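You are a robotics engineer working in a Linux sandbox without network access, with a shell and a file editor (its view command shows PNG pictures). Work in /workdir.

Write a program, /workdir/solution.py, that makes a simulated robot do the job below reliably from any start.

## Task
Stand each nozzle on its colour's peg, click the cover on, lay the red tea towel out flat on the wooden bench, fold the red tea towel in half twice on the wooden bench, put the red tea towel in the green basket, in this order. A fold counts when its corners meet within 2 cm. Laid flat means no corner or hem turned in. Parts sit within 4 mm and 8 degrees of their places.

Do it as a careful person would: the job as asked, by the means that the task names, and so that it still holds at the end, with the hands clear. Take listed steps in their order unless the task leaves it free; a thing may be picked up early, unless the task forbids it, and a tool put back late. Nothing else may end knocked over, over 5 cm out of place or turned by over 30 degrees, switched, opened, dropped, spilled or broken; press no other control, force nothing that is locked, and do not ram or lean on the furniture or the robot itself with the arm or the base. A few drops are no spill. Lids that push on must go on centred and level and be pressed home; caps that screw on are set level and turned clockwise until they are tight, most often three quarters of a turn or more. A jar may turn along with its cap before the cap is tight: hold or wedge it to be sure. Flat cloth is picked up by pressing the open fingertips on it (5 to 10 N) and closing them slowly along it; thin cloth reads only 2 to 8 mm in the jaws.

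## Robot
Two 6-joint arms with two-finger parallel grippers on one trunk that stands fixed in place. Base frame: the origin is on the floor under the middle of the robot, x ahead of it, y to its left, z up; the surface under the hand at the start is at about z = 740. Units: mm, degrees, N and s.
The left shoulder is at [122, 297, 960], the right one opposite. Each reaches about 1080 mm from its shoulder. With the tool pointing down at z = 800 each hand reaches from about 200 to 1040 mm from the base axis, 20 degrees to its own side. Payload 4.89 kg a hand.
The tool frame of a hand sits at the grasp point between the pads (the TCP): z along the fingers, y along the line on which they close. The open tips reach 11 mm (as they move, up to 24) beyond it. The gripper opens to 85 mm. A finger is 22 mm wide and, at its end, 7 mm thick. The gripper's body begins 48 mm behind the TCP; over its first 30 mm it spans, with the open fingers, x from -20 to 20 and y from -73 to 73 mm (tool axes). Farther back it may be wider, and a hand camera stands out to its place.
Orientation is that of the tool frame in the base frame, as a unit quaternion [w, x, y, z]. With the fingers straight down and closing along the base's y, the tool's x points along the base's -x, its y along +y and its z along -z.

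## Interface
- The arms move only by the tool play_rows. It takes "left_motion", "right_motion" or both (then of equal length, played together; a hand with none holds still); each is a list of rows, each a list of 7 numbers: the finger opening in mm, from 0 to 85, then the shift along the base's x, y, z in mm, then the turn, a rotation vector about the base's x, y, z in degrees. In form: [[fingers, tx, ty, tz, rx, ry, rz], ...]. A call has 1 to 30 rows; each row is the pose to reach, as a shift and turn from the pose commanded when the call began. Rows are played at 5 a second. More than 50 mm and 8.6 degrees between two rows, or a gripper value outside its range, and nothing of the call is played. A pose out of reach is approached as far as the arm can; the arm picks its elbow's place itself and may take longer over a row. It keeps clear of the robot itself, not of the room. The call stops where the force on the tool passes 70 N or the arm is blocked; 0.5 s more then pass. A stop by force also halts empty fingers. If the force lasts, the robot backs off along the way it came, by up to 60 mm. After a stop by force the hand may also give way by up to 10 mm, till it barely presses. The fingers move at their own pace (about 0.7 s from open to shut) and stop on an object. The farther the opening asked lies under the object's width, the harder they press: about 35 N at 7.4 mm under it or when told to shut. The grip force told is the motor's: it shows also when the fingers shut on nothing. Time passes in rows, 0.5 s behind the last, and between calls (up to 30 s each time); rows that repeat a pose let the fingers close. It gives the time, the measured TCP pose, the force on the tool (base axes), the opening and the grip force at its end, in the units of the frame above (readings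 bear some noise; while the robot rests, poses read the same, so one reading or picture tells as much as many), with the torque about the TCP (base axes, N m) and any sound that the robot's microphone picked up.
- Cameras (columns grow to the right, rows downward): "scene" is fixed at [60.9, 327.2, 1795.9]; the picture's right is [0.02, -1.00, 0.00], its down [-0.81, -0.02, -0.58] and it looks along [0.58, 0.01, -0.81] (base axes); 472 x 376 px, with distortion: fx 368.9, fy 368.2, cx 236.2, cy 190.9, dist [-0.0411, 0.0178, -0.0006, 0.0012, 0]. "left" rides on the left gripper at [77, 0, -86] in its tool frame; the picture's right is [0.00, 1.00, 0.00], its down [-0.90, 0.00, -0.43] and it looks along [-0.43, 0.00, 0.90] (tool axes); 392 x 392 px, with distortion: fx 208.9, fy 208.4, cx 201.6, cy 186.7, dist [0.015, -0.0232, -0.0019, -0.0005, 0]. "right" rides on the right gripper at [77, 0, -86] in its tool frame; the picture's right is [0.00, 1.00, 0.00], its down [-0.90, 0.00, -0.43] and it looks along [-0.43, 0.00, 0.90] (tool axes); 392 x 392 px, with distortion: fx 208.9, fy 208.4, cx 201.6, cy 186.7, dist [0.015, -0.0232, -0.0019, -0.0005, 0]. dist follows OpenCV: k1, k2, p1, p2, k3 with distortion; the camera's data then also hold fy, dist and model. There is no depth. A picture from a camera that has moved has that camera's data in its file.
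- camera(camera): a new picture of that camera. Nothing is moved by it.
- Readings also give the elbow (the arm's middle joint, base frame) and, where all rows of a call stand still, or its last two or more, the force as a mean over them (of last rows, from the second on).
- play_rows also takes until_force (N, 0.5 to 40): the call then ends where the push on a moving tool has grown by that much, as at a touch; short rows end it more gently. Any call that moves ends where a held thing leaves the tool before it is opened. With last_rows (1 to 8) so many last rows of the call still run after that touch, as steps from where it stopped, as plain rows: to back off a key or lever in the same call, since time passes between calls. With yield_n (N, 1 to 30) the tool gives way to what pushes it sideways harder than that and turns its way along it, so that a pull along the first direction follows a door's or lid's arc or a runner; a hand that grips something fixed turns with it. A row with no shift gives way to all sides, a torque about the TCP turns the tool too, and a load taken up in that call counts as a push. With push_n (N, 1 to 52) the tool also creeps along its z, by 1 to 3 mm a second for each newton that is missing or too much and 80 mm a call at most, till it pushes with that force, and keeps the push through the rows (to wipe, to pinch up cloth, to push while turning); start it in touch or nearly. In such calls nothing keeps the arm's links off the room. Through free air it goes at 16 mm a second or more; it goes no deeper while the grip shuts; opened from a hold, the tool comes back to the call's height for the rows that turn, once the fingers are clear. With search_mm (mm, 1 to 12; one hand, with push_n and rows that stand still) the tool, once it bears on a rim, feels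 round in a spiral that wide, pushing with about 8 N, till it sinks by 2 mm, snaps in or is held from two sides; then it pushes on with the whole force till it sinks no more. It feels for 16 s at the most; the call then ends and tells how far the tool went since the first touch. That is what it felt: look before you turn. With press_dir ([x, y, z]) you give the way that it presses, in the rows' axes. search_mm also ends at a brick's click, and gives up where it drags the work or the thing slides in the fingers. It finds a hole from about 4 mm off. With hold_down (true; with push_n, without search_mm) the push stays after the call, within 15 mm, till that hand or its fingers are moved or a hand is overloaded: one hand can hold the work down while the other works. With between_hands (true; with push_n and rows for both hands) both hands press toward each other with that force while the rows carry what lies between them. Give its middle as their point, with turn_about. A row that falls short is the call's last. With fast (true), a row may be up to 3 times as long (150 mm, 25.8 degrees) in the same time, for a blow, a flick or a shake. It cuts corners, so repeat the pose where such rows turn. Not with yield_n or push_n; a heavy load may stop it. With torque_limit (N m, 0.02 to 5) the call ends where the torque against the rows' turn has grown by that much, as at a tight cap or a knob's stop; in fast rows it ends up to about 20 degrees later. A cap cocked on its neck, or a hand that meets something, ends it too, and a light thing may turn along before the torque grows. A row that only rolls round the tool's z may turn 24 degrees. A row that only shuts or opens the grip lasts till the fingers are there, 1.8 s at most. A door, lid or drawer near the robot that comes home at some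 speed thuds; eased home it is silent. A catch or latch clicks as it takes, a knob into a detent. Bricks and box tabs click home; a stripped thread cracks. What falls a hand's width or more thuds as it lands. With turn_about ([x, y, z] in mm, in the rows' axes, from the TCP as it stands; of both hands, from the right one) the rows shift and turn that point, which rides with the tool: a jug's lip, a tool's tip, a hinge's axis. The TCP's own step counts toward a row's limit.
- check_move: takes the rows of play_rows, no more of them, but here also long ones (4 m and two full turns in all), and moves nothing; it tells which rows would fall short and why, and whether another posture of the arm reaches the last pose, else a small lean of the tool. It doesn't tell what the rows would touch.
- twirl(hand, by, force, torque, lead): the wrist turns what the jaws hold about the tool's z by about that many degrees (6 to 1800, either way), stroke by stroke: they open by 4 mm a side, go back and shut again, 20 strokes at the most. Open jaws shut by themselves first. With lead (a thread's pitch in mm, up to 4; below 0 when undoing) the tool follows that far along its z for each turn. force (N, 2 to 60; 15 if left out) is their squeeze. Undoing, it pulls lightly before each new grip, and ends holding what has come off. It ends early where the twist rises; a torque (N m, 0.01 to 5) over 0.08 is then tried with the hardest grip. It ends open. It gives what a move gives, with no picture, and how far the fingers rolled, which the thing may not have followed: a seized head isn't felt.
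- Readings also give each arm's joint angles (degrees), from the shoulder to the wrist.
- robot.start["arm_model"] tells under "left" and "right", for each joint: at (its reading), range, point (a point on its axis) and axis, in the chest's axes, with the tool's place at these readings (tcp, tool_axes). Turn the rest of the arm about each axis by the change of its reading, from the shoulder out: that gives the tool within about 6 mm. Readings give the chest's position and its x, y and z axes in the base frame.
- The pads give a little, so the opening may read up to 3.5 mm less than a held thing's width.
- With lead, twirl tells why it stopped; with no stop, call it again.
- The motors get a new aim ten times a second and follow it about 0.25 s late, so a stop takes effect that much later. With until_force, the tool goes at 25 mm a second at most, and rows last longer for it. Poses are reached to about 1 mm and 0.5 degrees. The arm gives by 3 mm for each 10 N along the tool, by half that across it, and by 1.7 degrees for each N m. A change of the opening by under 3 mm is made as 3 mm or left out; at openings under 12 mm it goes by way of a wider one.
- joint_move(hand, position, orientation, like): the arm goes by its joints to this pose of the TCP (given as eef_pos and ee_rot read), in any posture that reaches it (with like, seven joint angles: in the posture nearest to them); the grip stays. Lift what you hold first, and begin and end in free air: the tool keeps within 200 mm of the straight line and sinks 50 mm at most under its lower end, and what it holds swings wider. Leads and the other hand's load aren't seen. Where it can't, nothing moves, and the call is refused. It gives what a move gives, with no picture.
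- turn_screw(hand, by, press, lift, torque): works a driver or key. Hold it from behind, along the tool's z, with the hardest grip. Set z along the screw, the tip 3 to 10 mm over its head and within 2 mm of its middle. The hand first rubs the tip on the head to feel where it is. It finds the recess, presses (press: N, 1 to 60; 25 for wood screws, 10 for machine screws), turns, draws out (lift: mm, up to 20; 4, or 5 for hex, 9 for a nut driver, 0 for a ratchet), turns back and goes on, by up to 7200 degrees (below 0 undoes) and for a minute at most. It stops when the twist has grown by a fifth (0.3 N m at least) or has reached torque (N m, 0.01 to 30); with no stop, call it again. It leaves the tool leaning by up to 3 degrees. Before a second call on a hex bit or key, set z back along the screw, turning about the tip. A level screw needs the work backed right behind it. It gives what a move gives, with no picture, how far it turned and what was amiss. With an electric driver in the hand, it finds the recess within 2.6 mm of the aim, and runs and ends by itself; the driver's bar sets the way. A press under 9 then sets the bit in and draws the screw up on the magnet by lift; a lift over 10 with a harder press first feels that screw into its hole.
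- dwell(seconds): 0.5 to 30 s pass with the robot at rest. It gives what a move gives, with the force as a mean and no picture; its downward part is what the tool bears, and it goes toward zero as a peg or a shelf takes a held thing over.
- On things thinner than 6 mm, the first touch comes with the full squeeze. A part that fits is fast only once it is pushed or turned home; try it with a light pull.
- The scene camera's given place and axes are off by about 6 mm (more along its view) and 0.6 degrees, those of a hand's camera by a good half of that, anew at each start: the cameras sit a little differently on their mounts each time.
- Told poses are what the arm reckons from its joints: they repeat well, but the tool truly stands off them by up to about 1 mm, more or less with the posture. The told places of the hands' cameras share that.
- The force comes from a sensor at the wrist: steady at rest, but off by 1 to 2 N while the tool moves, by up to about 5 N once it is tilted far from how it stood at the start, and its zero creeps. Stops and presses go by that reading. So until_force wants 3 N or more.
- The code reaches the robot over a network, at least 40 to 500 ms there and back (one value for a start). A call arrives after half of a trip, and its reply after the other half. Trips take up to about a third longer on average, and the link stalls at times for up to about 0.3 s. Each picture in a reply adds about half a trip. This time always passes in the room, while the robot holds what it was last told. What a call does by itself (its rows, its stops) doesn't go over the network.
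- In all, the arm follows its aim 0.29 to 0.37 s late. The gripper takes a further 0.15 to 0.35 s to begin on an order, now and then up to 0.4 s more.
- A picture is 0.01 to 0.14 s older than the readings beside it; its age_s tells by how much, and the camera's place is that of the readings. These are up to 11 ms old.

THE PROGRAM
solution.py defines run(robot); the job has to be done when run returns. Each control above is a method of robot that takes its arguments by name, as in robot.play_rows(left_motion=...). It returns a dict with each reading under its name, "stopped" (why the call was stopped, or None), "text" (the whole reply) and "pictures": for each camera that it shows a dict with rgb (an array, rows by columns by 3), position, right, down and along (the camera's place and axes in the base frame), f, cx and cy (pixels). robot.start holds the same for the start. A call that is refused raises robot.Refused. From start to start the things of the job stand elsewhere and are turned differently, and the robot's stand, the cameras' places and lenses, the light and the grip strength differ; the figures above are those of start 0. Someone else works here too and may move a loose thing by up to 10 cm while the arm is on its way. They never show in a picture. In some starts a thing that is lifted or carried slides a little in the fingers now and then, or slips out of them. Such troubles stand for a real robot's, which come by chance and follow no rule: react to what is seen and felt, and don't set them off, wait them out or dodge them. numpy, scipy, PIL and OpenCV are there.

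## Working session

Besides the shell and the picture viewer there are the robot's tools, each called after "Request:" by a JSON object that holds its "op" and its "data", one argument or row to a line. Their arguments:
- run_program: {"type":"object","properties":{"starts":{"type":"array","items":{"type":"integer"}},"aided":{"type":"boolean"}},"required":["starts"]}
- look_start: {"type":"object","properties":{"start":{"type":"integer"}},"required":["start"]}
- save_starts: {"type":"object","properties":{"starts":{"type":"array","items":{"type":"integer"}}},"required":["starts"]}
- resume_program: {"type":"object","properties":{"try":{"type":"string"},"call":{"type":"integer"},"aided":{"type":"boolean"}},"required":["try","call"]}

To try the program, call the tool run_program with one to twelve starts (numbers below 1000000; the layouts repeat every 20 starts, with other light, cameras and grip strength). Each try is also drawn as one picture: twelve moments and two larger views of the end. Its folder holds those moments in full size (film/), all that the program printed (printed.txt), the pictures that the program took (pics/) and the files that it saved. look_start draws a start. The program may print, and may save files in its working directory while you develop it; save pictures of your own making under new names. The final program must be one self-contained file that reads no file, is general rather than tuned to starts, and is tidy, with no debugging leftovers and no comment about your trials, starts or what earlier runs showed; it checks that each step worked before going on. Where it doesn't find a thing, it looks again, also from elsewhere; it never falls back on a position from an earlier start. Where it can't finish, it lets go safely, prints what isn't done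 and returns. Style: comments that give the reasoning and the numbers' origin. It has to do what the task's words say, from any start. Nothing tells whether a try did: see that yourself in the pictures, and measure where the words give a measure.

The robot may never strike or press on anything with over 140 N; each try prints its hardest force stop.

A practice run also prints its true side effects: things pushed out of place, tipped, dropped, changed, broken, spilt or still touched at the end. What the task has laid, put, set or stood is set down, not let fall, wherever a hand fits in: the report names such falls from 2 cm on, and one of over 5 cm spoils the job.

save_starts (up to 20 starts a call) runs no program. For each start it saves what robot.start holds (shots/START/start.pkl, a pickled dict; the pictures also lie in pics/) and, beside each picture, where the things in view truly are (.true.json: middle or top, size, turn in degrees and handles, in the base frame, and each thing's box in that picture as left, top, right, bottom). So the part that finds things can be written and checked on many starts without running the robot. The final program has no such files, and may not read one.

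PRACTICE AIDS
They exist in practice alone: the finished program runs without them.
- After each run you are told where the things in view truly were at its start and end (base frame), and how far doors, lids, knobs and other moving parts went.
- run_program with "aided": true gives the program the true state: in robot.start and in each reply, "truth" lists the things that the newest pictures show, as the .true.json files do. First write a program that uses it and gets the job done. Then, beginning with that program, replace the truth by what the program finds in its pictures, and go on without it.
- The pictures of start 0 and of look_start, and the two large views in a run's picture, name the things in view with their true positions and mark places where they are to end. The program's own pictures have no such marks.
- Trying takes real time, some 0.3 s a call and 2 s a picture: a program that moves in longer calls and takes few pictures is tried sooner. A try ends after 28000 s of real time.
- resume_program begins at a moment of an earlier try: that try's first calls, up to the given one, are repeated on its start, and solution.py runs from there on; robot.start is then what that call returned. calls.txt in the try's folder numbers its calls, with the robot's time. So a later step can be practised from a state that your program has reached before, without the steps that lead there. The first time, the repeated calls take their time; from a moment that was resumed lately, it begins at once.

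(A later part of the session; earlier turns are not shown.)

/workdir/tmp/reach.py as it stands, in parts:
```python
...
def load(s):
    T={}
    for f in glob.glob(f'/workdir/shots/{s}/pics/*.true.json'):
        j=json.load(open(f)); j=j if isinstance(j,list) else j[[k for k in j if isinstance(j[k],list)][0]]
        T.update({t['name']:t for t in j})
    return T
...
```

View /workdir/runs/164_start143/film.png

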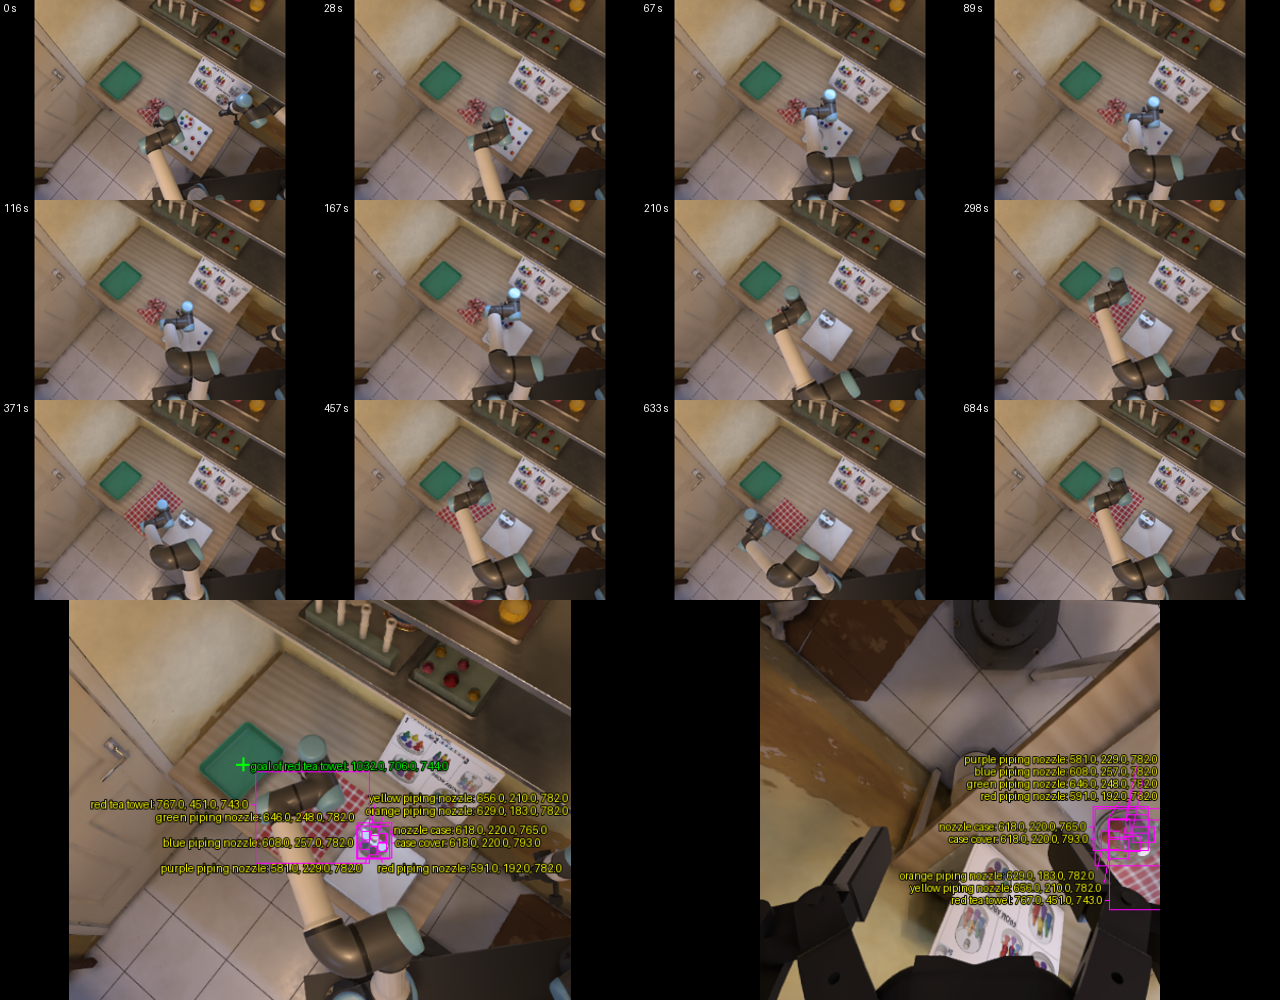

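```bash
cd /workdir && ls dev | tr '\n' ' '; echo; cat dev/flatm.py; echo ----; cat dev/packzoom.py; echo ----; cat src/p2_see.py | sed -n 1,214p
```

```text
at.py base.py cal.py calls.py cam.py cm.sh cn.py cv.sh dr.py dr2.py dr3.py dr4.py e1.py e2.py e3.py e4.py e5.py e6.py e7.py e8.py edge.py f0.py f1.py f10.py f2.py f3.py f4.py f5.py f6.py f7.py f8.py f9.py final.py fit5.py flat.py flatm.py from.py ft.py ft.sh g1.py g10.py g11.py g12.py g13.py g14.py g15.py g16.py g17.py g18.py g19.py g2.py g20.py g21.py g22.py g23.py g24.py g25.py g26.py g27.py g28.py g29.py g3.py g4.py g5.py g6.py g7.py g8.py g9.py gr.py grid.py heldm.py heldpics.py hook.py hv.py kin.py kn.py kn2.py kn3.py kn4.py last.sh layouts.py lf.py lf2.py lib.py mk.sh mk23.py mkf.sh mont.py nz.py off.py old_p3.py old_p4.py packzoom.py pics.py pm.py q.py r1.py r2.py reg.py rows.py rs.py sh22.py show.py snaps.py st.py sum.py t1.py t2.py t3.py t4.py t5.py t6.py t7.py t8.py tab.py tab2.py tab3.py tab4.py tab5.py tc.py tv.py v2.sh vb.sh vf.sh vm.sh vr.sh zoom.py 
"flatm.py RUN: per start, the overview picture with the most towel and the first one after folding"
import sys,glob,json,cv2,numpy as np
tiles=[[],[]]
for d in sorted(glob.glob('runs/%s_start*'%sys.argv[1])):
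    rows=[]
    for f in sorted(glob.glob(d+'/pics/*_left.png')):
        j=json.load(open(f[:-4]+'.json')); j=j.get('camera',j)
        im=cv2.imread(f); h=cv2.cvtColor(cv2.GaussianBlur(im,(0,0),1),cv2.COLOR_BGR2HSV)
        red=(((h[...,0]<7)|(h[...,0]>170))&(h[...,1]>110)).astype(np.uint8)
        red=cv2.morphologyEx(red,cv2.MORPH_CLOSE,np.ones((15,15),np.uint8))
        rows.append((f,np.round(np.array(j['position'])/4),int(red.sum()),im,np.array(j['position'])))
    P=np.array([r[4] for r in rows]); cnt=[(np.linalg.norm(P-p,axis=1)<3).sum() for p in P]; p0=P[int(np.argmax(cnt))]
    ov=[r for r in rows if np.linalg.norm(r[4]-p0)<3]
    big=max(r[2] for r in ov); k=[i for i,r in enumerate(ov) if r[2]>0.93*big]
    flat=ov[max(k,key=lambda i:ov[i][2])]
    small=[r for r in ov[k[-1]:] if r[2]<0.4*big]
    for t,r in zip(tiles,(flat,small[0] if small else ov[-1])):
        im=r[3].copy(); cv2.putText(im,d.split('start')[-1]+' #'+r[0].split('/')[-1][:3],(5,20),0,0.6,(0,255,255),2); t.append(im)
for t,name in zip(tiles,('flat','folded')):
    while len(t)%4: t.append(t[0]*0)
    cv2.imwrite('/tmp/%s.jpg'%name,np.vstack([np.hstack(t[i:i+4]) for i in range(0,len(t),4)]))
----
"packzoom.py RUN: metric top views (2 px/mm) of the folded towel on the bench"
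import sys,glob,json,cv2,numpy as np
tiles=[]
for d in sorted(glob.glob('runs/%s_start*'%sys.argv[1])):
    rows=[]
    for f in sorted(glob.glob(d+'/pics/*_left.png')):
        j=json.load(open(f[:-4]+'.json')); j=j.get('camera',j)
        im=cv2.imread(f); h=cv2.cvtColor(cv2.GaussianBlur(im,(0,0),1),cv2.COLOR_BGR2HSV)
        red=(((h[...,0]<7)|(h[...,0]>170))&(h[...,1]>110)).astype(np.uint8)
        red=cv2.morphologyEx(red,cv2.MORPH_CLOSE,np.ones((15,15),np.uint8))
        rows.append((f,j,int(red.sum()),im,np.array(j['position']),red))
    P=np.array([r[4] for r in rows]); cnt=[(np.linalg.norm(P-p,axis=1)<3).sum() for p in P]; p0=P[int(np.argmax(cnt))]
    ov=[r for r in rows if np.linalg.norm(r[4]-p0)<3]
    big=max(r[2] for r in ov); k=[i for i,r in enumerate(ov) if r[2]>0.93*big]
    r=[r for r in ov[k[-1]:] if r[2]<0.4*big][0]; j=r[1]
    R=np.array([j['right'],j['down'],j['along']]); K=np.array([[j['f'],0,j['cx']],[0,j['fy'],j['cy']],[0,0,1]]); D=np.array(j['dist'],float)
    n,lab,st,cen=cv2.connectedComponentsWithStats(r[5]); c=cen[1+np.argmax(st[1:,4])]
    x,y=cv2.undistortPoints(np.array([[c]]),K,D).ravel(); ray=np.array([x,y,1])@R; C=r[4]+ray*(747-r[4][2])/ray[2]
    a=np.array([.707,.707,0]); b=np.array([.707,-.707,0])
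    u,v=np.meshgrid(np.arange(-140,140,2/3),np.arange(-100,100,2/3))
    pts=C+u[...,None]*(-b)+v[...,None]*a
    px=cv2.projectPoints(((pts-r[4])@R.T).reshape(-1,3),np.zeros(3),np.zeros(3),K,D)[0].reshape(*u.shape,2).astype(np.float32)
    im=cv2.remap(r[3],px[...,0],px[...,1],cv2.INTER_CUBIC)
    cv2.putText(im,d.split('start')[-1],(5,20),0,0.6,(0,255,255),2); cv2.line(im,(380,290),(410,290),(255,0,0),3); tiles.append(im)
while len(tiles)%4: tiles.append(tiles[0]*0)
cv2.imwrite('/tmp/m.jpg',np.vstack([np.hstack(tiles[i:i+4]) for i in range(0,len(tiles),4)]))
----


# ------------------------------------------------------------------------------------ seeing bench and towel

# Sizes measured in pictures: the flat towel, and the rim of the basket with its height.
WIDTH, LENGTH = 292.0, 431.0
BASKET_SIZE, BASKET_HEIGHT = np.array([241.0, 308.0]), 38.0
CLOTH = BENCH + 2.0
OVERVIEW = BENCH + 365.0       # from here the camera sees 130 mm behind it, 400 mm to each side and far ahead

# The corners of a rectangle in the zone's axes: front near, front far, rear far, rear near.
CORNERS = np.array([(-1.0, -1.0), (1.0, -1.0), (1.0, 1.0), (-1.0, 1.0)])


def disc(radius):
    return cv2.getStructuringElement(cv2.MORPH_ELLIPSE, (2 * radius + 1, 2 * radius + 1))


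def opened(mask, radius):
    return cv2.morphologyEx(mask.astype(np.uint8), cv2.MORPH_OPEN, disc(radius)) > 0


def closed(mask, radius):
    return cv2.morphologyEx(mask.astype(np.uint8), cv2.MORPH_CLOSE, disc(radius)) > 0


def grown(mask, radius):
    return cv2.dilate(mask.astype(np.uint8), disc(radius)) > 0


def largest_patch(mask):
    labels, count = ndimage.label(mask)
    return ndimage.binary_fill_holes(labels == 1 + np.argmax(np.bincount(labels.ravel())[1:])) if count else mask


class Zone:
    """Axes on the bench.  The first runs along the front edge, away from the robot; the second leads inward."""

    FIRST, SHAPE = np.array([-330, -120]), (940, 720)      # the part that plans show, at 1 mm a pixel
    LOOKOUT = np.array([-90.0, 215.0])                     # where the camera stands to see all of the flat towel

    def __init__(self, origin, inward, tray=-300.0):
        self.origin, self.inward, self.along = np.asarray(origin, float), inward, inward + 90
        self.tray = tray                                   # how far along the edge the tray reaches
        self.axes = direction(np.array([self.along, self.inward]))
        self.grid = self.to_base(self.FIRST + np.moveaxis(np.indices(self.SHAPE), 0, -1))

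    @classmethod
    def seen_from(cls, xy, yaw):
        """Stand-in axes for a camera at xy with this heading, while the bench's edge is not known."""
        return cls(xy - cls.LOOKOUT @ direction(np.array([yaw, yaw - 90])), yaw - 90)

    def to_base(self, local):
        return self.origin + np.asarray(local, float) @ self.axes

    def to_local(self, xy):
        return (np.asarray(xy, float)[..., :2] - self.origin) @ self.axes.T

    def points(self, mask):
        return np.argwhere(mask) + self.FIRST.astype(float)

    def pick(self, image, local, order=1):
        """Values of a plan's image at points of the zone."""
        where = np.moveaxis(np.atleast_2d(local) - self.FIRST, -1, 0)
        return ndimage.map_coordinates(image, where, order=order).reshape(np.shape(local)[:-1])


class Plan:
    """A view redrawn from above and sorted by colour ratios, which shade does not change.

    Against the wood, log(red / green) is 0.7 higher on the towel's checks and 0.5 lower on the basket, and
    log(green / blue) is some 0.2 lower all over the towel and on the floor.  Cloth is sought where `within` is true.
    """

    def __init__(self, view, zone, z=CLOTH, within=True):
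        self.view, self.zone = view, zone
        self.rgb = view.sample(view.rgb, at(zone.grid, z))
        self.seen = ~grown(~self.rgb.any(axis=2), 4)
        self.light = np.log(cv2.GaussianBlur(self.rgb.astype(np.float32), (0, 0), 1.3) + 6)
        red, yellow = self.light[..., 0] - self.light[..., 1], self.light[..., 1] - self.light[..., 2]
        red -= np.median(red[self.seen])
        yellow -= np.percentile(yellow[self.seen & (np.abs(red) < 0.15)], 75)
        # Bench and floor, without what is coloured and without the black fingers.
        green = self.light[..., 1]
        self.plain = self.seen & ~grown((np.abs(red) > 0.25) | (green < np.median(green[self.seen]) - 0.7), 8)
        self.green = opened(self.seen & (red < -0.3), 3)
        # The pink stripes count only next to the checks, and a blurred edge only up to half its height.
        pink = (red - yellow) * within
        checks = largest_patch(closed(opened(self.seen & (pink > 0.5) & (red > 0.2), 1), 11))
        stripes = (red > 0.07) & (pink > 0.26) & (pink > 0.5 * cv2.dilate(pink, disc(3))) & grown(checks, 18)
        self.cloth = largest_patch(closed(checks | opened(stripes, 1), 9))


def box_round(points):
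    """Centre, lengthwise direction (leading inward), length and width of the least rectangle round points."""
    centre, (first, second), angle = cv2.minAreaRect(np.asarray(points, np.float32))
    lengthwise = direction(angle if first > second else angle + 90)
    return np.array(centre), lengthwise * (1 if lengthwise[1] > 0 else -1), max(first, second), min(first, second)


class Towel:
    """The towel's outline in the zone's axes."""

    def __init__(self, plan, least=0.08):
        self.plan, self.zone = plan, plan.zone
        self.share = plan.cloth.sum() / (WIDTH * LENGTH)
        if self.share < least:
            raise Failed("the towel was not found")
        self.depth = cv2.distanceTransform(plan.cloth.astype(np.uint8), cv2.DIST_L2, 5)
        self.outline = self.zone.points(plan.cloth & (self.depth < 1.5))
        self.centre, self.lengthwise, self.length, self.width = box_round(self.outline)
        self.crosswise = -left_of(self.lengthwise)
        self.corners = np.array([self.corner(signs) for signs in CORNERS])

    def inside(self, local):
        """How far points lie inside the outline."""
        return self.zone.pick(self.depth, local, order=0)

    def side(self, sign, start, stop):
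        """A line through the near (-1) or far (1) side of the outline between two distances from the edge.

        Returns the point at which it meets the edge, and its direction, leading inward.
        """
        rows = [row for row in np.arange(int(start), stop, 3) if (self.outline[:, 1] == row).any()]
        if len(rows) < 8:
            raise Failed("the towel does not lie as expected")
        slope, offset = np.polyfit(rows, [sign * (sign * self.outline[self.outline[:, 1] == row, 0]).max() for row in rows], 1)
        return np.array([offset, 0.0]), unit([slope, 1])

    def corner(self, signs):
        """The outermost point toward a corner of the box, without the mask's rounding and the picture's blur."""
        ways = signs[:, None] * np.array([self.crosswise, self.lengthwise])
        reach = self.outline @ ways.T
        near = distance(reach, reach[np.argmax(reach.sum(axis=1))]) < 12
        return (reach[near].max(axis=0) - [0.5, 2]) @ ways


def front_edge(plans, around, case, robot):
    """A point on the bench's edge near `around` and the heading into the bench, both in the base frame.

    Of the lines that part the case from the robot, it is the strongest one that two plans show in the same place.
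    Joints and shadows on the floor lie lower, so they shift from one plan to the other.
    """
    zone = plans[0].zone
    near = plans[0].plain & plans[1].plain & (distance(zone.grid, around) < 330)
    near[1::2] = near[:, 1::2] = False
    first, second = [np.stack(np.gradient(cv2.GaussianBlur(plan.light, (0, 0), 2), axis=(0, 1)), axis=-1)[near] @ zone.axes
                     for plan in plans]
    cells, offsets, best = zone.grid[near] - around, np.arange(-330.0, 331, 2), (0.0, 0.0, 0.0)
    for inward in range(360):
        way = direction(inward)
        parts = ((robot - around) @ way < offsets - 80) & (offsets < (case - around) @ way - 80)
        if parts.any():
            # The edge changes the log of the light by 0.02 to 0.05 a millimetre, the grain by a tenth of that.
            shared = np.minimum((first @ way * (second @ way)).sum(axis=1) / 0.03 ** 2, 1)
            rows = np.round((cells @ way + 330) / 2).astype(int)
            score = parts * np.bincount(rows, shared, 331) / (np.bincount(rows, minlength=331) + 40)
            best = max(best, (score.max(), offsets[np.argmax(score)], inward))
    score, offset, inward = best
    trace("edge", score, offset, inward)
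    if score < 0.15:
        raise Failed("the bench's edge was not found")
    return refine_edge(plans[0], around + offset * direction(inward), inward)


def refine_edge(plan, point, inward):
    """Fit a rough edge to the steepest change of colour, station by station."""
    stations, steps = np.arange(-200.0, 201, 5), np.arange(-14.0, 14.1, 0.5)
    for _ in range(2):
        across, along = direction(inward), direction(inward + 90)
        places = plan.zone.to_local(point + steps[None, :, None] * across + stations[:, None, None] * along)
        change = np.linalg.norm([ndimage.gaussian_filter(plan.zone.pick(channel, places), (1, 3), order=(0, 1))
                                 for channel in np.moveaxis(plan.light, -1, 0)], axis=0)
        free = plan.zone.pick(plan.plain.astype(float), places).min(axis=1) > 0.5
        good = free & (change.max(axis=1) > 0.005)
        if good.sum() < 20:
            raise Failed("the bench's edge was not found")
        found = steps[change.argmax(axis=1)][good]
        shift, slope = least_squares(lambda line: line[0] + line[1] * stations[good] - found, [0, 0], loss="cauchy").x
        point, inward = point + shift * across, inward - np.degrees(np.arctan(slope))
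    return point, inward


def tray_side(plan, case):
    """How far along the edge the tray reaches.  The wood's grain runs that way, so only the rim draws a line."""
    places = np.stack(np.meshgrid(np.arange(case[0], case[0] + 190), case[1] + np.arange(-200.0, 40, 2)), axis=-1)
    slope = np.abs(ndimage.gaussian_filter1d(plan.zone.pick(plan.light[..., 1], places), 1.5, axis=1, order=1))
    free = plan.zone.pick((plan.seen & ~grown(plan.cloth | ~plan.seen, 12)).astype(float), places) > 0.5
    lines = np.flatnonzero(((slope > 0.025) & free).sum(axis=0) > 0.6 * len(places))
    return case[0] + max(lines[-1] if len(lines) else 0, CASE_RADIUS + 10)


class Basket:
    """The basket's rim in the zone's axes, from a view that looks at it along the front edge."""

    def __init__(self, view, zone):
        self.view = view
        # The towel may hide its middle, so all large green patches on this side of the tray count.
        labels, _ = ndimage.label(Plan(view, zone, BENCH + BASKET_HEIGHT).green)
        green = zone.points((labels > 0) & (np.bincount(labels.ravel()) > 1500)[labels])
        green = green[green[:, 0] > zone.tray + 50]
        if len(green) < 0.2 * BASKET_SIZE.prod():
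            raise Failed("the basket was not found")
        centre, self.lengthwise, length, width = box_round(green)
        self.crosswise = -left_of(self.lengthwise)
        if not (-10 < width - BASKET_SIZE[0] < 30 and abs(length - BASKET_SIZE[1]) < 15):
            raise Failed("the basket was not found")
        # The outside of the near wall widens the green patch, so the far side is the one to go by.
        self.centre = centre + self.crosswise * (width - BASKET_SIZE[0]) / 2
        # Its corners are rounded to 25 mm.
        self.near = self.centre[0] - 25 - (BASKET_SIZE / 2 - 25) @ np.abs([self.crosswise[0], self.lengthwise[0]])

    def holds(self, points):
        return (np.abs((points - self.centre) @ np.array([self.crosswise, self.lengthwise]).T) < BASKET_SIZE / 2).all()
```

```bash
cd /workdir && sed -n 1,110p src/p0_head.py | grep -n "class View" -A45; cat > dev/seq.py <<'EOF'
"seq.py RUNDIR FIRST: montage of metric top views of the program's pictures"
import sys,glob,json,cv2,numpy as np
d=sys.argv[1]; first=int(sys.argv[2]); C=np.array([float(x) for x in sys.argv[3].split(',')]+[742]); s=float(sys.argv[4]) if len(sys.argv)>4 else 1.8
last=int(sys.argv[5]) if len(sys.argv)>5 else 9999
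tiles=[]
for f in sorted(glob.glob(d+'/pics/*_left.png')):
    n=int(f.split('/')[-1][:3])
    if n<first or n>last: continue
    j=json.load(open(f[:-4]+'.json')); j=j.get('camera',j); im=cv2.imread(f)
    R=np.array([j['right'],j['down'],j['along']]); K=np.array([[j['f'],0,j['cx']],[0,j['fy'],j['cy']],[0,0,1]]); D=np.array(j['dist'],float)
    a=np.array([.707,.707,0]); b=np.array([.707,-.707,0])
    u,v=np.meshgrid(np.arange(-210,210,s),np.arange(-280,280,s))
    pts=C+u[...,None]*(-a)+v[...,None]*(-b)
    px=cv2.projectPoints(((pts-np.array(j['position']))@R.T).reshape(-1,3),np.zeros(3),np.zeros(3),K,D)[0].reshape(*u.shape,2).astype(np.float32)
    im=cv2.remap(im,px[...,0],px[...,1],cv2.INTER_CUBIC)
    cv2.putText(im,str(n),(5,20),0,0.6,(0,255,255),2); tiles.append(im)
k=min(7,len(tiles))
while len(tiles)%k: tiles.append(tiles[0]*0)
cv2.imwrite('/tmp/seq.jpg',np.vstack([np.hstack(tiles[i:i+k]) for i in range(0,len(tiles),k)]))
EOF
python3 dev/seq.py runs/164_start143 155 750,440
```

```text
(no output)
```

View /tmp/seq.jpg

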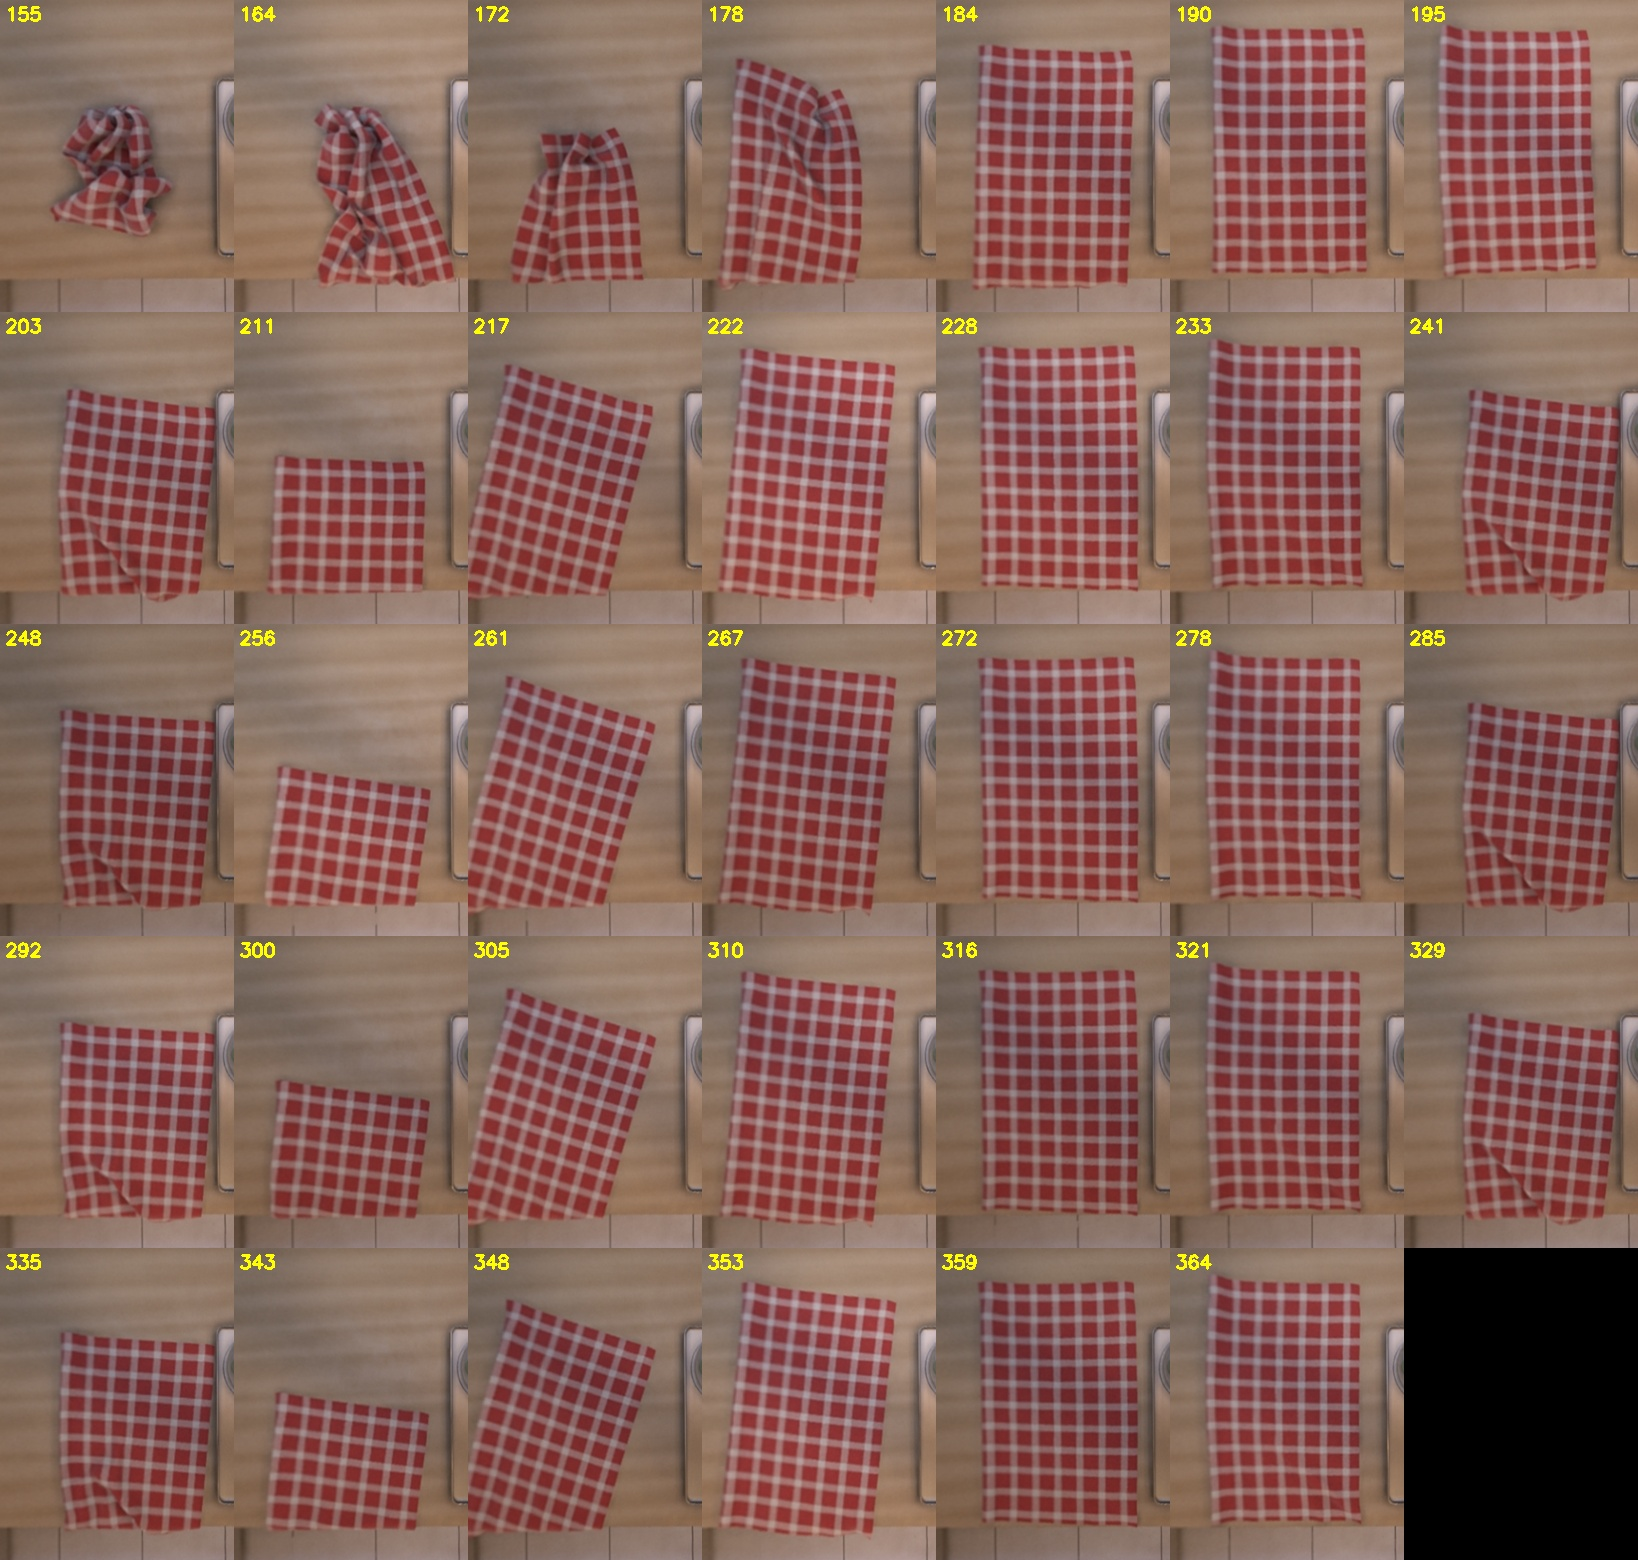

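```bash
cd /workdir && mkdir -p /tmp/hold && mv runs/164_start143 /tmp/hold/ && python3 dev/packzoom.py 164; mv /tmp/hold/164_start143 runs/; ls runs/164_start142/pics | grep png | tail -25 | tr '\n' ' '; python3 - <<'EOF'
import numpy as np, itertools
C={132:[[856,655,748],[863,649,748],[856,653,751],[861,653,757]],133:[[843,807,745],[843,802,746],[840,801,748],[847,798,756]],134:[[845,725,745],[844,721,746],[842,721,750],[849,716,760]],135:[[821,697,745],[820,690,746],[825,698,749],[829,690,753]],138:[[876,766,745],[872,759,745],[871,764,750],[877,759,757]],139:[[832,580,745],[834,573,746],[833,585,752],[840,579,758]],140:[[880,766,745],[877,759,746],[875,763,749],[882,759,759]],141:[[908,638,745],[906,634,747],[907,637,748],[916,631,761]],142:[[783,844,745],[783,842,746],[781,843,751],[819,846,763]],144:[[878,715,745],[878,705,745],[875,711,750],[882,710,757]],145:[[845,564,745],[845,559,746],[847,566,748],[851,557,754]]}
print()
for k,c in C.items():
    c=np.array(c,float); d=c[:,None]-c[None]
    print(k, round(np.linalg.norm(d[...,:2],axis=-1).max(),1), round(np.linalg.norm(d,axis=-1).max(),1))
EOF
cat src/p4_fold.py | sed -n 1,180p; cat src/p5_basket.py
```

```text
237_left.png 245_left.png 253_left.png 258_left.png 264_left.png 269_left.png 275_left.png 280_left.png 286_left.png 291_left.png 297_left.png 303_left.png 311_left.png 313_left.png 322_left.png 327_left.png 332_left.png 338_left.png 344_left.png 347_left.png 352_left.png 354_left.png 360_left.png 368_left.png 374_left.png 
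132 9.2 10.5
133 9.8 14.8
134 9.8 17.9
135 10.6 13.3
138 8.1 13.9
139 12.0 15.3
140 8.1 15.8
141 10.8 19.2
142 38.1 40.3
144 10.0 13.6
145 9.8 12.9


# ------------------------------------------------------------------------------------------------------ folding
#
# One hand cannot hold a whole hem straight, but it can hold half of one.  So the front hem is doubled first; hung from
# there the towel falls into its first fold, and the same hold then carries that end over for the second.

HOLD = 49.0       # a doubled hem is held this far from its corners: farther and they splay, nearer and the crease flops
STRIP, PACK = np.array([WIDTH / 2, LENGTH]), np.array([WIDTH / 2, LENGTH / 2])


def fold_path(start, goal, top, end):
    """Spots, heights and shares of the way for carrying an edge over: up a quarter ellipse and straight down.

    A rounder descent would peel up too much cloth, and the slack would spring forward when it is let go.
    """
    shares = np.linspace(0, 1, 13)[1:]
    ahead = np.where(shares < 0.5, (1 - np.cos(np.pi * shares)) / 2, shares)
    heights = np.where(shares < 0.5, top * np.sin(np.pi * shares), np.interp(shares, [0.5, 1], [top, end]))
    return list(zip(start + np.outer(ahead, goal - start), heights, shares))


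def hanging_tilt(size, hold=HOLD):
    """Cloth held off its middle hangs with its centre under the fingers, turned by this angle."""
    return heading([size[1] / 2 - OVERHANG, size[0] / 2 - hold])


def front_corners(towel):
    """The flat towel's front corners, told from its sides and rear hem, since they sag where they overhang."""
    sides = [towel.side(sign, 40, 160) for sign in (-1, 1)]
    fronts = towel.corners[:1:-1, 1] - (LENGTH + 1) * towel.lengthwise[1]
    return np.array([foot + inward * front / inward[1] for (foot, inward), front in zip(sides, fronts)])


def far_corner_out(bench, towel):
    """Slide the towel until its far front corner stands out over the edge.  Returns it as it then lies.

    The near corner stays near the edge, since turning the other one over will swing the hem outward there.
    """
    for _ in range(7):
        front, rear = front_corners(towel), towel.corners[2:]
        slant, lag = 10 - (front[0, 1] - front[1, 1]), front[1, 1] + 17
        trace("front", front.ravel())
        if abs(slant) > 5:
            shift = np.array([slant, max(6, 4 - lag)])
            bench.draw_side(rear, rear + shift + np.outer([-1, 1], [0, slant / 2]))
        elif lag < -2.5:
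            bench.draw_side(rear, rear + [0, 8 - lag])
        elif lag > 2.5:
            bench.draw_side(front, front - [0, lag + 2])
        else:
            break
        towel = bench.towel()
    return towel


def corner_seen(bench, view, sign, along):
    """The near (-1) or far (1) front corner, within 70 mm of `along`, in a view from the front.

    Seen 60 degrees from above, an overhanging hem seems to stand out as far as it would if it did not droop.
    """
    within = (abs(bench.zone.to_local(bench.zone.grid) - [along, -10]) < [70, 60]).all(axis=2)
    outline = Towel(Plan(view, bench.zone, within=within), least=0.003).outline
    outline = outline[outline[:, 1] < 14]
    if len(outline) < 30:
        raise Failed("the towel's hem was not found")
    tip = outline[np.argmax(outline @ [sign, -1.5])]
    offsets = (outline - tip) * [-sign, 1]
    side = outline[(abs(offsets[:, 0]) < 7) & (abs(offsets[:, 1] - 9) < 5), 0]
    hem = outline[(abs(offsets[:, 0] - 13) < 8) & (abs(offsets[:, 1]) < 8), 1]
    return np.array([np.median(side) if len(side) else tip[0], np.median(hem) if len(hem) else tip[1]])


def slacken(bench, towel, front):
    """Push the far rear corner into a pleat, or the far side would drag the whole towel along when it is turned.

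    Pushed along the diagonal, it comes within a side's length of both front corners.  Returns the far one of these,
    which is slid out over the edge again if the pleat has drawn it in.
    """
    arm, spot = bench.arm, towel.corners[2] - 22
    bench.slide(spot, spot - [105, 115], direction(90), gap=0)
    for count in range(3):
        view = arm.look_down_on(bench.zone.to_base(front - [40, 80]), BENCH + 75, bench.zone.along, 60, CLEAR + 60)
        far = corner_seen(bench, view, 1, front[0] - 20)
        trace("far", far, front)
        arm.go((arm.commanded + 90 * UP, None), rest=0)
        if far[1] < -11 or count == 2:
            break
        bench.slide([far[0] - 45, 45], [far[0] - 45, 26 - far[1]], direction(90), gap=50)
    # Droop makes the overhang seem up to 8 mm longer than it is, so a long one is weighed against the earlier look.
    return np.array([far[0], max(far[1] - 2, (far[1] + 2 * front[1]) / 3)])


def turn_corner_over(bench, towel):
    """Take the far front corner and turn it over, like a page, onto the near one.  Returns whether it lies there."""
    arm, tips, front = bench.arm, bench.tips, front_corners(towel)
    far = slacken(bench, towel, front[1])
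    skew = bench.easy_skew(front[0, 0], 8)
    # The fingers cover the very corner, for what stands out beside them would curl back.
    start = bench.take_hem(far[0] - 9, roll=-180)
    if start is None:
        return False
    rel(bench, 'far')
    # The top hem had better end behind the lower one than ahead of it, for the edge will sweep out only that slack.
    # Skew swings the corner inward round the fingertips.
    mirrored = (start - far) * [-1, 1] + [2.5, 3.5 - 0.3 * skew]
    # An arch nearly as high as half the hem peels the cloth up to the crease; a flatter pull would push the lower layer.
    # It leans inward, or the rear of the crease would come taut and draw the hem out over the edge.
    arch = [tips(spot + [0, 15 * np.sin(np.pi * share)], height, np.interp(share, [0.7, 1], [LEVEL, 45]), skew * share,
                 roll=-180 * (1 - share)) for spot, height, share in fold_path(start, front[0] + mirrored + [3, 2], 132, 35)]
    held = arm.go(*arch, step=25, rest=2)
    # The near corner still gives way, so the hand looks, follows and looks again.  The last step takes a third as much.
    before = corner_seen(bench, arm.look(), -1, front[0, 0] - 15)
    trace("hover", before, before - front[0] - 8)
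    held &= arm.go(tips(before + mirrored - [3, 0], 33, 45, skew), step=10, rest=2)
    corner = corner_seen(bench, arm.look(), -1, before[0] - 20)
    goal = corner + mirrored + [(corner[0] - before[0]) / 3, 0]
    held &= arm.go(tips(goal, 15, 20, skew), step=10)
    trace("turned", skew, mirrored, corner, held, arm.gap)
    snap('turned'); spread_now(bench.zone, 'held')
    # The fingers leave in line with the taut long side; straight back, they would drag the top layer round with them.
    arm.grip(14)
    arm.go(tips(goal - [15, 16], 16, 20, skew - 4), step=8, rest=0)
    bench.let_go(14)
    return held


def doubled_hem(bench, overhang):
    """Slide the half-turned towel until its hem stands out by `overhang`.  Returns the hold and its direction.

    The front corners droop, so they are told from the near side and the rear hem, which still lie flat.
    """
    for count in range(5):
        towel = bench.towel()
        foot, inward = towel.side(-1, 90, 370)
        sideward = -left_of(inward)
        across, reach = (towel.outline - foot) @ sideward, (towel.outline - foot) @ inward
        rear = foot + inward * (np.median(reach[(abs(across - 40) < 25) & (reach > 300)]) - 1.5)
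        hold = rear - LENGTH * inward + (across[reach < 40].min() + 1 + HOLD) * sideward
        # A slanting hem gets less: once its crease stands out by 40 mm, all of it hangs down.
        overhang = overhang or np.clip(38 - (WIDTH / 2 - HOLD) * inward[0], 17.5, 20.5)
        lag = hold[1] + overhang
        trace("cone", rear, inward * 57.3, hold, across[reach < 40].min())
        if count == 4 or -3.3 < lag < 2.2:
            break
        if lag > 0:
            spot = hold + 50 * inward + 10 * sideward
            bench.slide(spot, spot - (lag + 2) * inward, sideward, gap=50)
        else:
            spot = rear - 70 * inward + 60 * sideward
            bench.slide(spot, spot + (2 - lag) * inward, sideward, gap=50)
    # The side is bowed a little, so it leans 3 degrees when the hem is square.
    return hold, direction(heading(inward) + 3)


def corner_snapped_down(arm):
    """Whether red cloth shows 10 to 16 mm under the jaws, just beside them; farther down there is only the bench's front."""
    view, (under, ahead) = arm.look(), np.meshgrid(np.arange(10.0, 28), np.arange(10.0, 27))
    colours = view.sample(view.rgb, arm.position + np.stack([np.full_like(under, 24), under, ahead], axis=-1) @ arm.axes.T)
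    red = np.log((colours[..., 0] + 6.0) / (colours[..., 1] + 6.0))
    trace("snapped", float((red[under <= 16] > np.median(red[under > 20]) + 0.3).mean()))
    return (red[under <= 16] > np.median(red[under > 20]) + 0.3).mean() > 0.15


def hang_and_draw_in(bench, start, skew, askew, end):
    """Let the towel hang from the doubled hem, then draw it in over the edge, which sweeps both layers straight."""
    tips, lane, tilt = bench.tips, end[0], hanging_tilt(STRIP)
    # The hand stays flatter than the rising cloth, or the upper corner would be pulled back over the fingers.
    lift = [tips(start + [0, 8], 30, LEVEL, 0, skew), tips(start + [0, 33], 100, LEVEL, 0, askew)]
    lift += [tips((lane, inward), height, pitch, 0, askew)
             for inward, height, pitch in [(60, 280, 30), (40, LENGTH + 24, 55), (-50, LENGTH + 24, 90)]]
    draw = [tips((lane, inward), 40, 90, 0, askew) for inward in (-50, 20)]
    draw += [bench.steep((lane, inward), height, tilt) for inward, height in [(100, 30), (end[1] - 30, 30), (end[1], 12)]]
    held = bench.arm.go(*lift, step=25, rest=3)
    rel(bench, 'hang')
    held = held and bench.arm.go(*draw, step=20, rest=5)
    rel(bench, 'drawn')
    return held




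# ------------------------------------------------------------------------------------------------------- basket

GRIP = 30.0       # the folded towel is held this near its corners, so that they cannot part
SKEW = 30.0       # and with the fingers turned toward its middle, which also spares the arm's reach
TILT = hanging_tilt(PACK, GRIP)


def way_down(bench, centre, lengthwise, skew):
    """Poses that lay the hanging towel down round `centre`, far end first.

    At the end the hand is steep enough for its body to clear the basket's rim.
    """
    yaw = 90 - heading(lengthwise) + TILT
    return [bench.tips(centre + ahead * direction(90 - yaw), height, pitch, yaw, skew - TILT) for ahead, height, pitch in
            [(80, 300, 20), (100, 250, 20), (90, 210, 20), (50, 165, 25), (-65, 62, 50), (-100, 29, 55)]]


def way_into(bench, basket, skew, shift=0.0):
    """The way down into the basket, or None if it is out of reach.  The floor has 29 mm to spare round the towel."""
    centre = basket.centre + [shift, 0] - 14 * basket.crosswise - 8 * basket.lengthwise
    poses = way_down(bench, centre, basket.lengthwise, skew)
    return poses if all(bench.arm.reaches(*pose) for pose in poses) else None


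def fetch_basket(bench):
    """Slide the basket back to its place, or as little nearer as the arm needs."""
    basket = bench.basket()
    for _ in range(3):
        back = 10 - bench.basket_shift if bench.basket_shift > 25 else 0
        shift = next((by for by in back - np.arange(0, 150, 5) if way_into(bench, basket, SKEW - 3, by)), None)
        trace("fetch", bench.basket_shift, shift)
        if shift is None:
            break
        if shift == 0:
            return basket
        # Another 5 mm cover the error of the next look.
        basket = bench.shift_basket(basket, shift - 5)
    raise Failed("the basket could not be brought within reach")


def open_end_out(bench, basket):
    """Slide the folded towel until its open end stands out over the edge.  Returns the place to hold and its direction."""
    pack = bench.towel()
    # The robot's body leaves more room for a skewed hand farther along the edge.
    here, last = pack.corners[0, 0] + GRIP, basket.near - 19 - PACK[0] + GRIP
    along = next((along for along in np.arange(here, last, 20) if bench.easy_skew(along - 5, SKEW) == SKEW), last)
    if along > here + 15:
        spot = pack.centre + 25 * pack.crosswise
        bench.slide(spot, spot + [along - here, 0], pack.crosswise, 90 - heading(pack.lengthwise))
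        pack = bench.towel()
    length = None
    for count in range(4):
        foot, inward = pack.side(-1, 20, 150)
        sideward = -left_of(inward)
        across, reach = (pack.outline - foot) @ sideward, (pack.outline - foot) @ inward
        # The end droops once it overhangs, so from then on it is told from the fold at the rear.
        rear = np.median(reach[(abs(across - 50) < 25) & (reach > 120)])
        length = length or rear - np.percentile(reach[(abs(across - 35) < 20) & (reach < reach.min() + 40)], 30)
        hold = foot + inward * (rear - length) + GRIP * sideward
        trace("open end", hold, inward * 57.3, length)
        if count == 3 or hold[1] < 1 - OVERHANG:
            break
        spot = hold + 55 * inward + 45 * sideward
        bench.slide(spot, spot - [0, hold[1] + OVERHANG + 3], inward, 90 - heading(inward))
        pack = bench.towel()
    return hold, inward


def carry_to_basket(bench, basket):
    """Take the folded towel by its corners and lay it in the basket, or back on the bench if that has been moved away.

    Returns how thick it felt.
    """
    arm, tips = bench.arm, bench.tips
    hold, inward = open_end_out(bench, basket)
    square = 90 - heading(inward)
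    skew = bench.easy_skew(hold[0], SKEW + square)
    start = bench.take_hem(hold[0], skew)
    if start is None:
        return 0.0
    thickness = arm.gap
    rel(bench, 'held')
    # The wrist is nearly straight here and its joints swing fast, so the hand leaves the edge slowly and unturned.
    held = arm.go(tips(start, 14, LEVEL, 0, skew), tips(start + [0, 12], 45, LEVEL, 0, skew), step=10, rest=0)
    skew -= square
    lift = [tips(start + ahead * direction(90 - square - TILT), height, pitch, square + TILT, skew - TILT)
            for ahead, height, pitch in [(45, 110, 20), (110, 210, 30), (150, 300, 30)]]
    # From here the camera sees the basket on both sides of the hanging towel.
    lookouts = [tips(basket.centre - [back, 0], 300, 70, 0, skew - TILT) for back in (165, 200, 235, 270)]
    if not (held and arm.go(*lift, next((pose for pose in lookouts if arm.reaches(*pose)), lookouts[-1]), step=20, rest=3)):
        return thickness
    try:
        poses = way_into(bench, Basket(arm.look(), bench.zone), skew)
    except Failed:
        poses = None
    trace("carry", skew, square, poses is not None)
    poses = poses or way_down(bench, np.array([bench.zone.tray + 110, 135]), direction(90), skew)
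    if arm.go(poses[0], step=20, rest=5):
        arm.go(*poses[1:], step=15)
    rel(bench, 'down')
    arm.grip(16)
    back = arm.commanded - 45 * arm.axes[:, 2]
    arm.go((back, None), (back + 120 * UP, None), step=15, rest=0)
    return thickness


def pat(bench, spot):
    """Press lightly on the folded towel's corners: one that was laid down bent would prop up those above it."""
    arm, axes = bench.arm, downward(*bench.upright([spot], direction(90)))
    arm.travel(*bench.touching(spot, 45, axes), CLEAR + 20, 0)
    arm.move(bench.touching(spot, 0, axes), step=4, rest=0, until_force=4)
    trace("pat", spot, arm.position - bench.touching(spot, 0, axes)[0], arm.force)
    arm.go((arm.commanded + 50 * UP, None), step=10, rest=0)


def put_in_basket(bench):
    """Returns whether the fingers felt all four layers at the towel's corners."""
    for _ in range(3):
        thickness = carry_to_basket(bench, fetch_basket(bench))
        basket = bench.basket()
        towel = Towel(Plan(basket.view, bench.zone, BENCH + 12))
        spread_now(bench.zone, 'END', basket.centre)
        if basket.holds(towel.outline):
            pat(bench, towel.corners[0] + 12 * (towel.crosswise + towel.lengthwise))
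            spread_later(bench, 'END', basket.centre)
            return thickness > FOURFOLD_GAP
        if basket.holds(towel.centre):
            raise Failed("the towel lies on the basket's rim")
    raise Failed("the towel could not be put in the basket")


def return_basket(bench):
    """Leave the basket within 35 mm of where it was found."""
    for _ in range(3):
        if bench.basket_shift > 35:
            bench.shift_basket(bench.basket(), -bench.basket_shift)
        elif bench.basket_shift < -35:
            bench.push_basket(bench.basket(), -bench.basket_shift)
```

View /tmp/m.jpg

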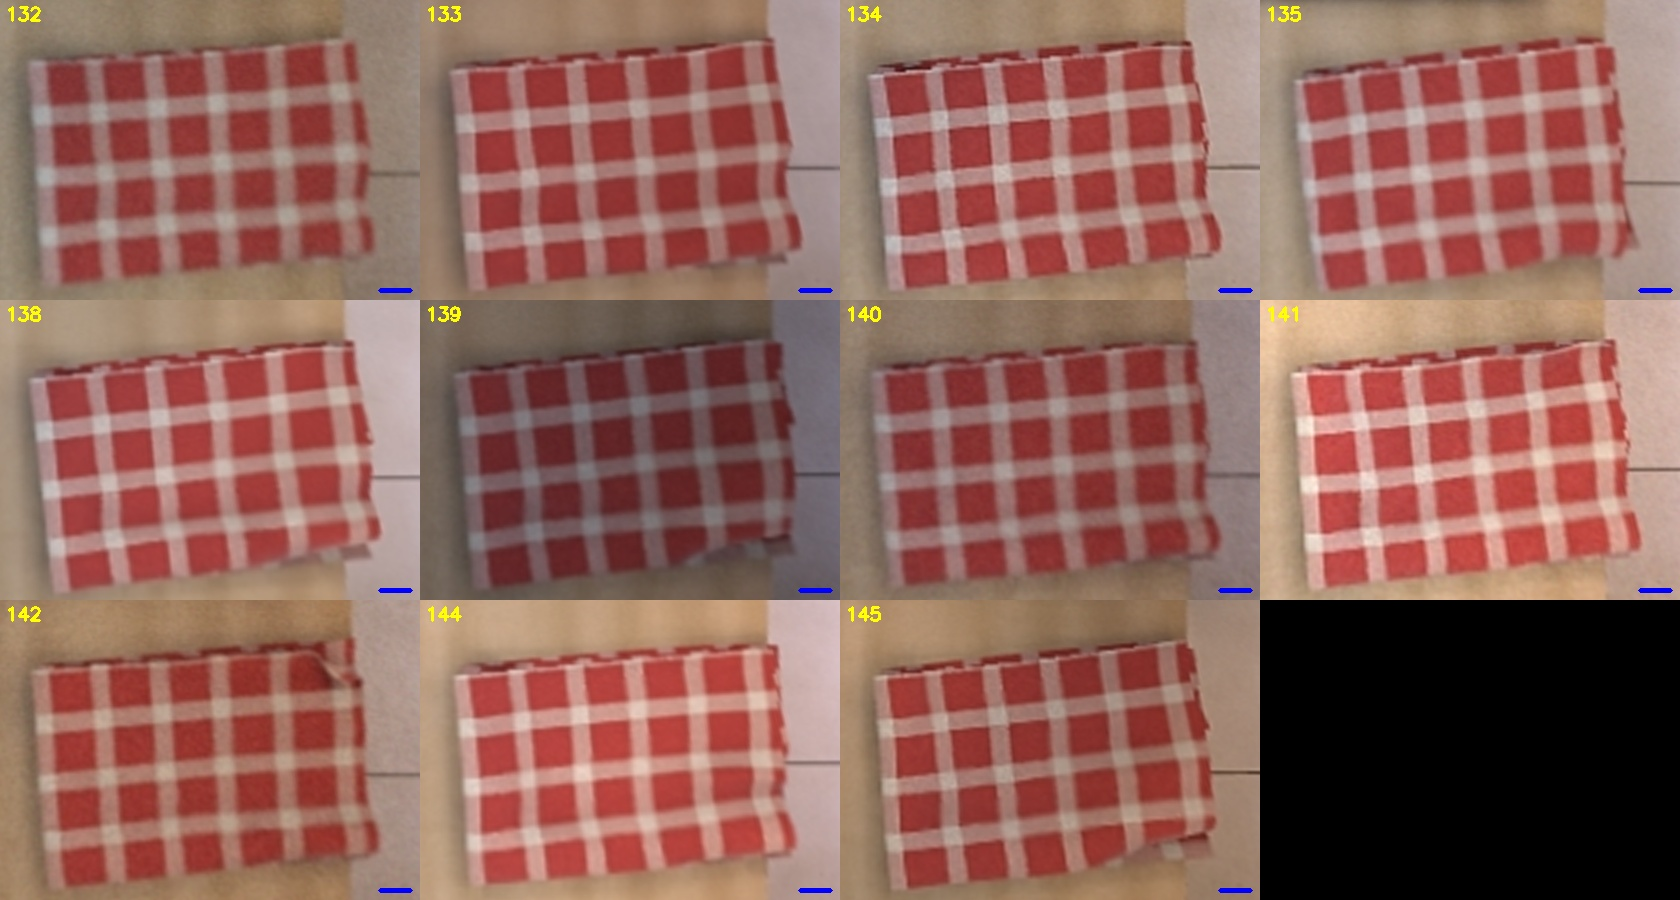

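```bash
cd /workdir && python3 - <<'EOF'
import cv2,numpy as np
d='runs/164_start142/pics/'
t=[]
for n in (291,297,303,311,313,322,327,332,338,344,347,352):
    im=cv2.imread(d+'%03d_left.png'%n); cv2.putText(im,str(n),(5,20),0,0.6,(0,255,255),2); t.append(im)
cv2.imwrite('/tmp/a.jpg',np.vstack([np.hstack(t[i:i+4]) for i in range(0,12,4)]))
EOF
sed -n '255,312p' runs/164_start142/calls.txt | cut -c1-150
```

```text
255 521.4 s play_rows
256 522.4 s play_rows
257 526.0 s play_rows
258 526.2 s camera
259 527.6 s play_rows
260 527.7 s check_move
261 534.1 s play_rows
262 536.5 s play_rows
263 544.2 s play_rows
264 551.0 s play_rows
265 551.1 s camera
266 553.0 s play_rows
267 553.2 s camera
268 555.2 s play_rows
269 557.0 s play_rows
270 558.4 s play_rows
271 559.9 s play_rows
272 561.5 s play_rows
273 564.8 s play_rows
274 567.4 s play_rows
275 567.5 s camera
276 570.5 s play_rows
277 573.1 s play_rows
278 574.1 s play_rows
279 576.8 s play_rows
280 576.9 s camera
281 577.3 s check_move
282 581.9 s play_rows
283 584.5 s play_rows
284 588.7 s play_rows
285 588.9 s camera
286 595.4 s play_rows
287 602.2 s play_rows
288 607.4 s play_rows
289 611.4 s play_rows
290 611.6 s camera
291 617.2 s play_rows
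292 618.9 s play_rows
293 620.5 s play_rows
294 623.9 s play_rows
295 626.5 s play_rows
296 626.7 s camera
297 628.5 s play_rows
298 628.6 s camera
299 631.9 s play_rows
300 634.9 s play_rows
301 635.9 s play_rows
302 638.7 s play_rows
303 638.8 s camera
304 640.7 s play_rows
305 640.8 s camera
306 641.2 s check_move
307 645.2 s play_rows
308 647.8 s play_rows
309 648.8 s play_rows
310 652.8 s play_rows
311 653.0 s camera
312 653.4 s check_move
```

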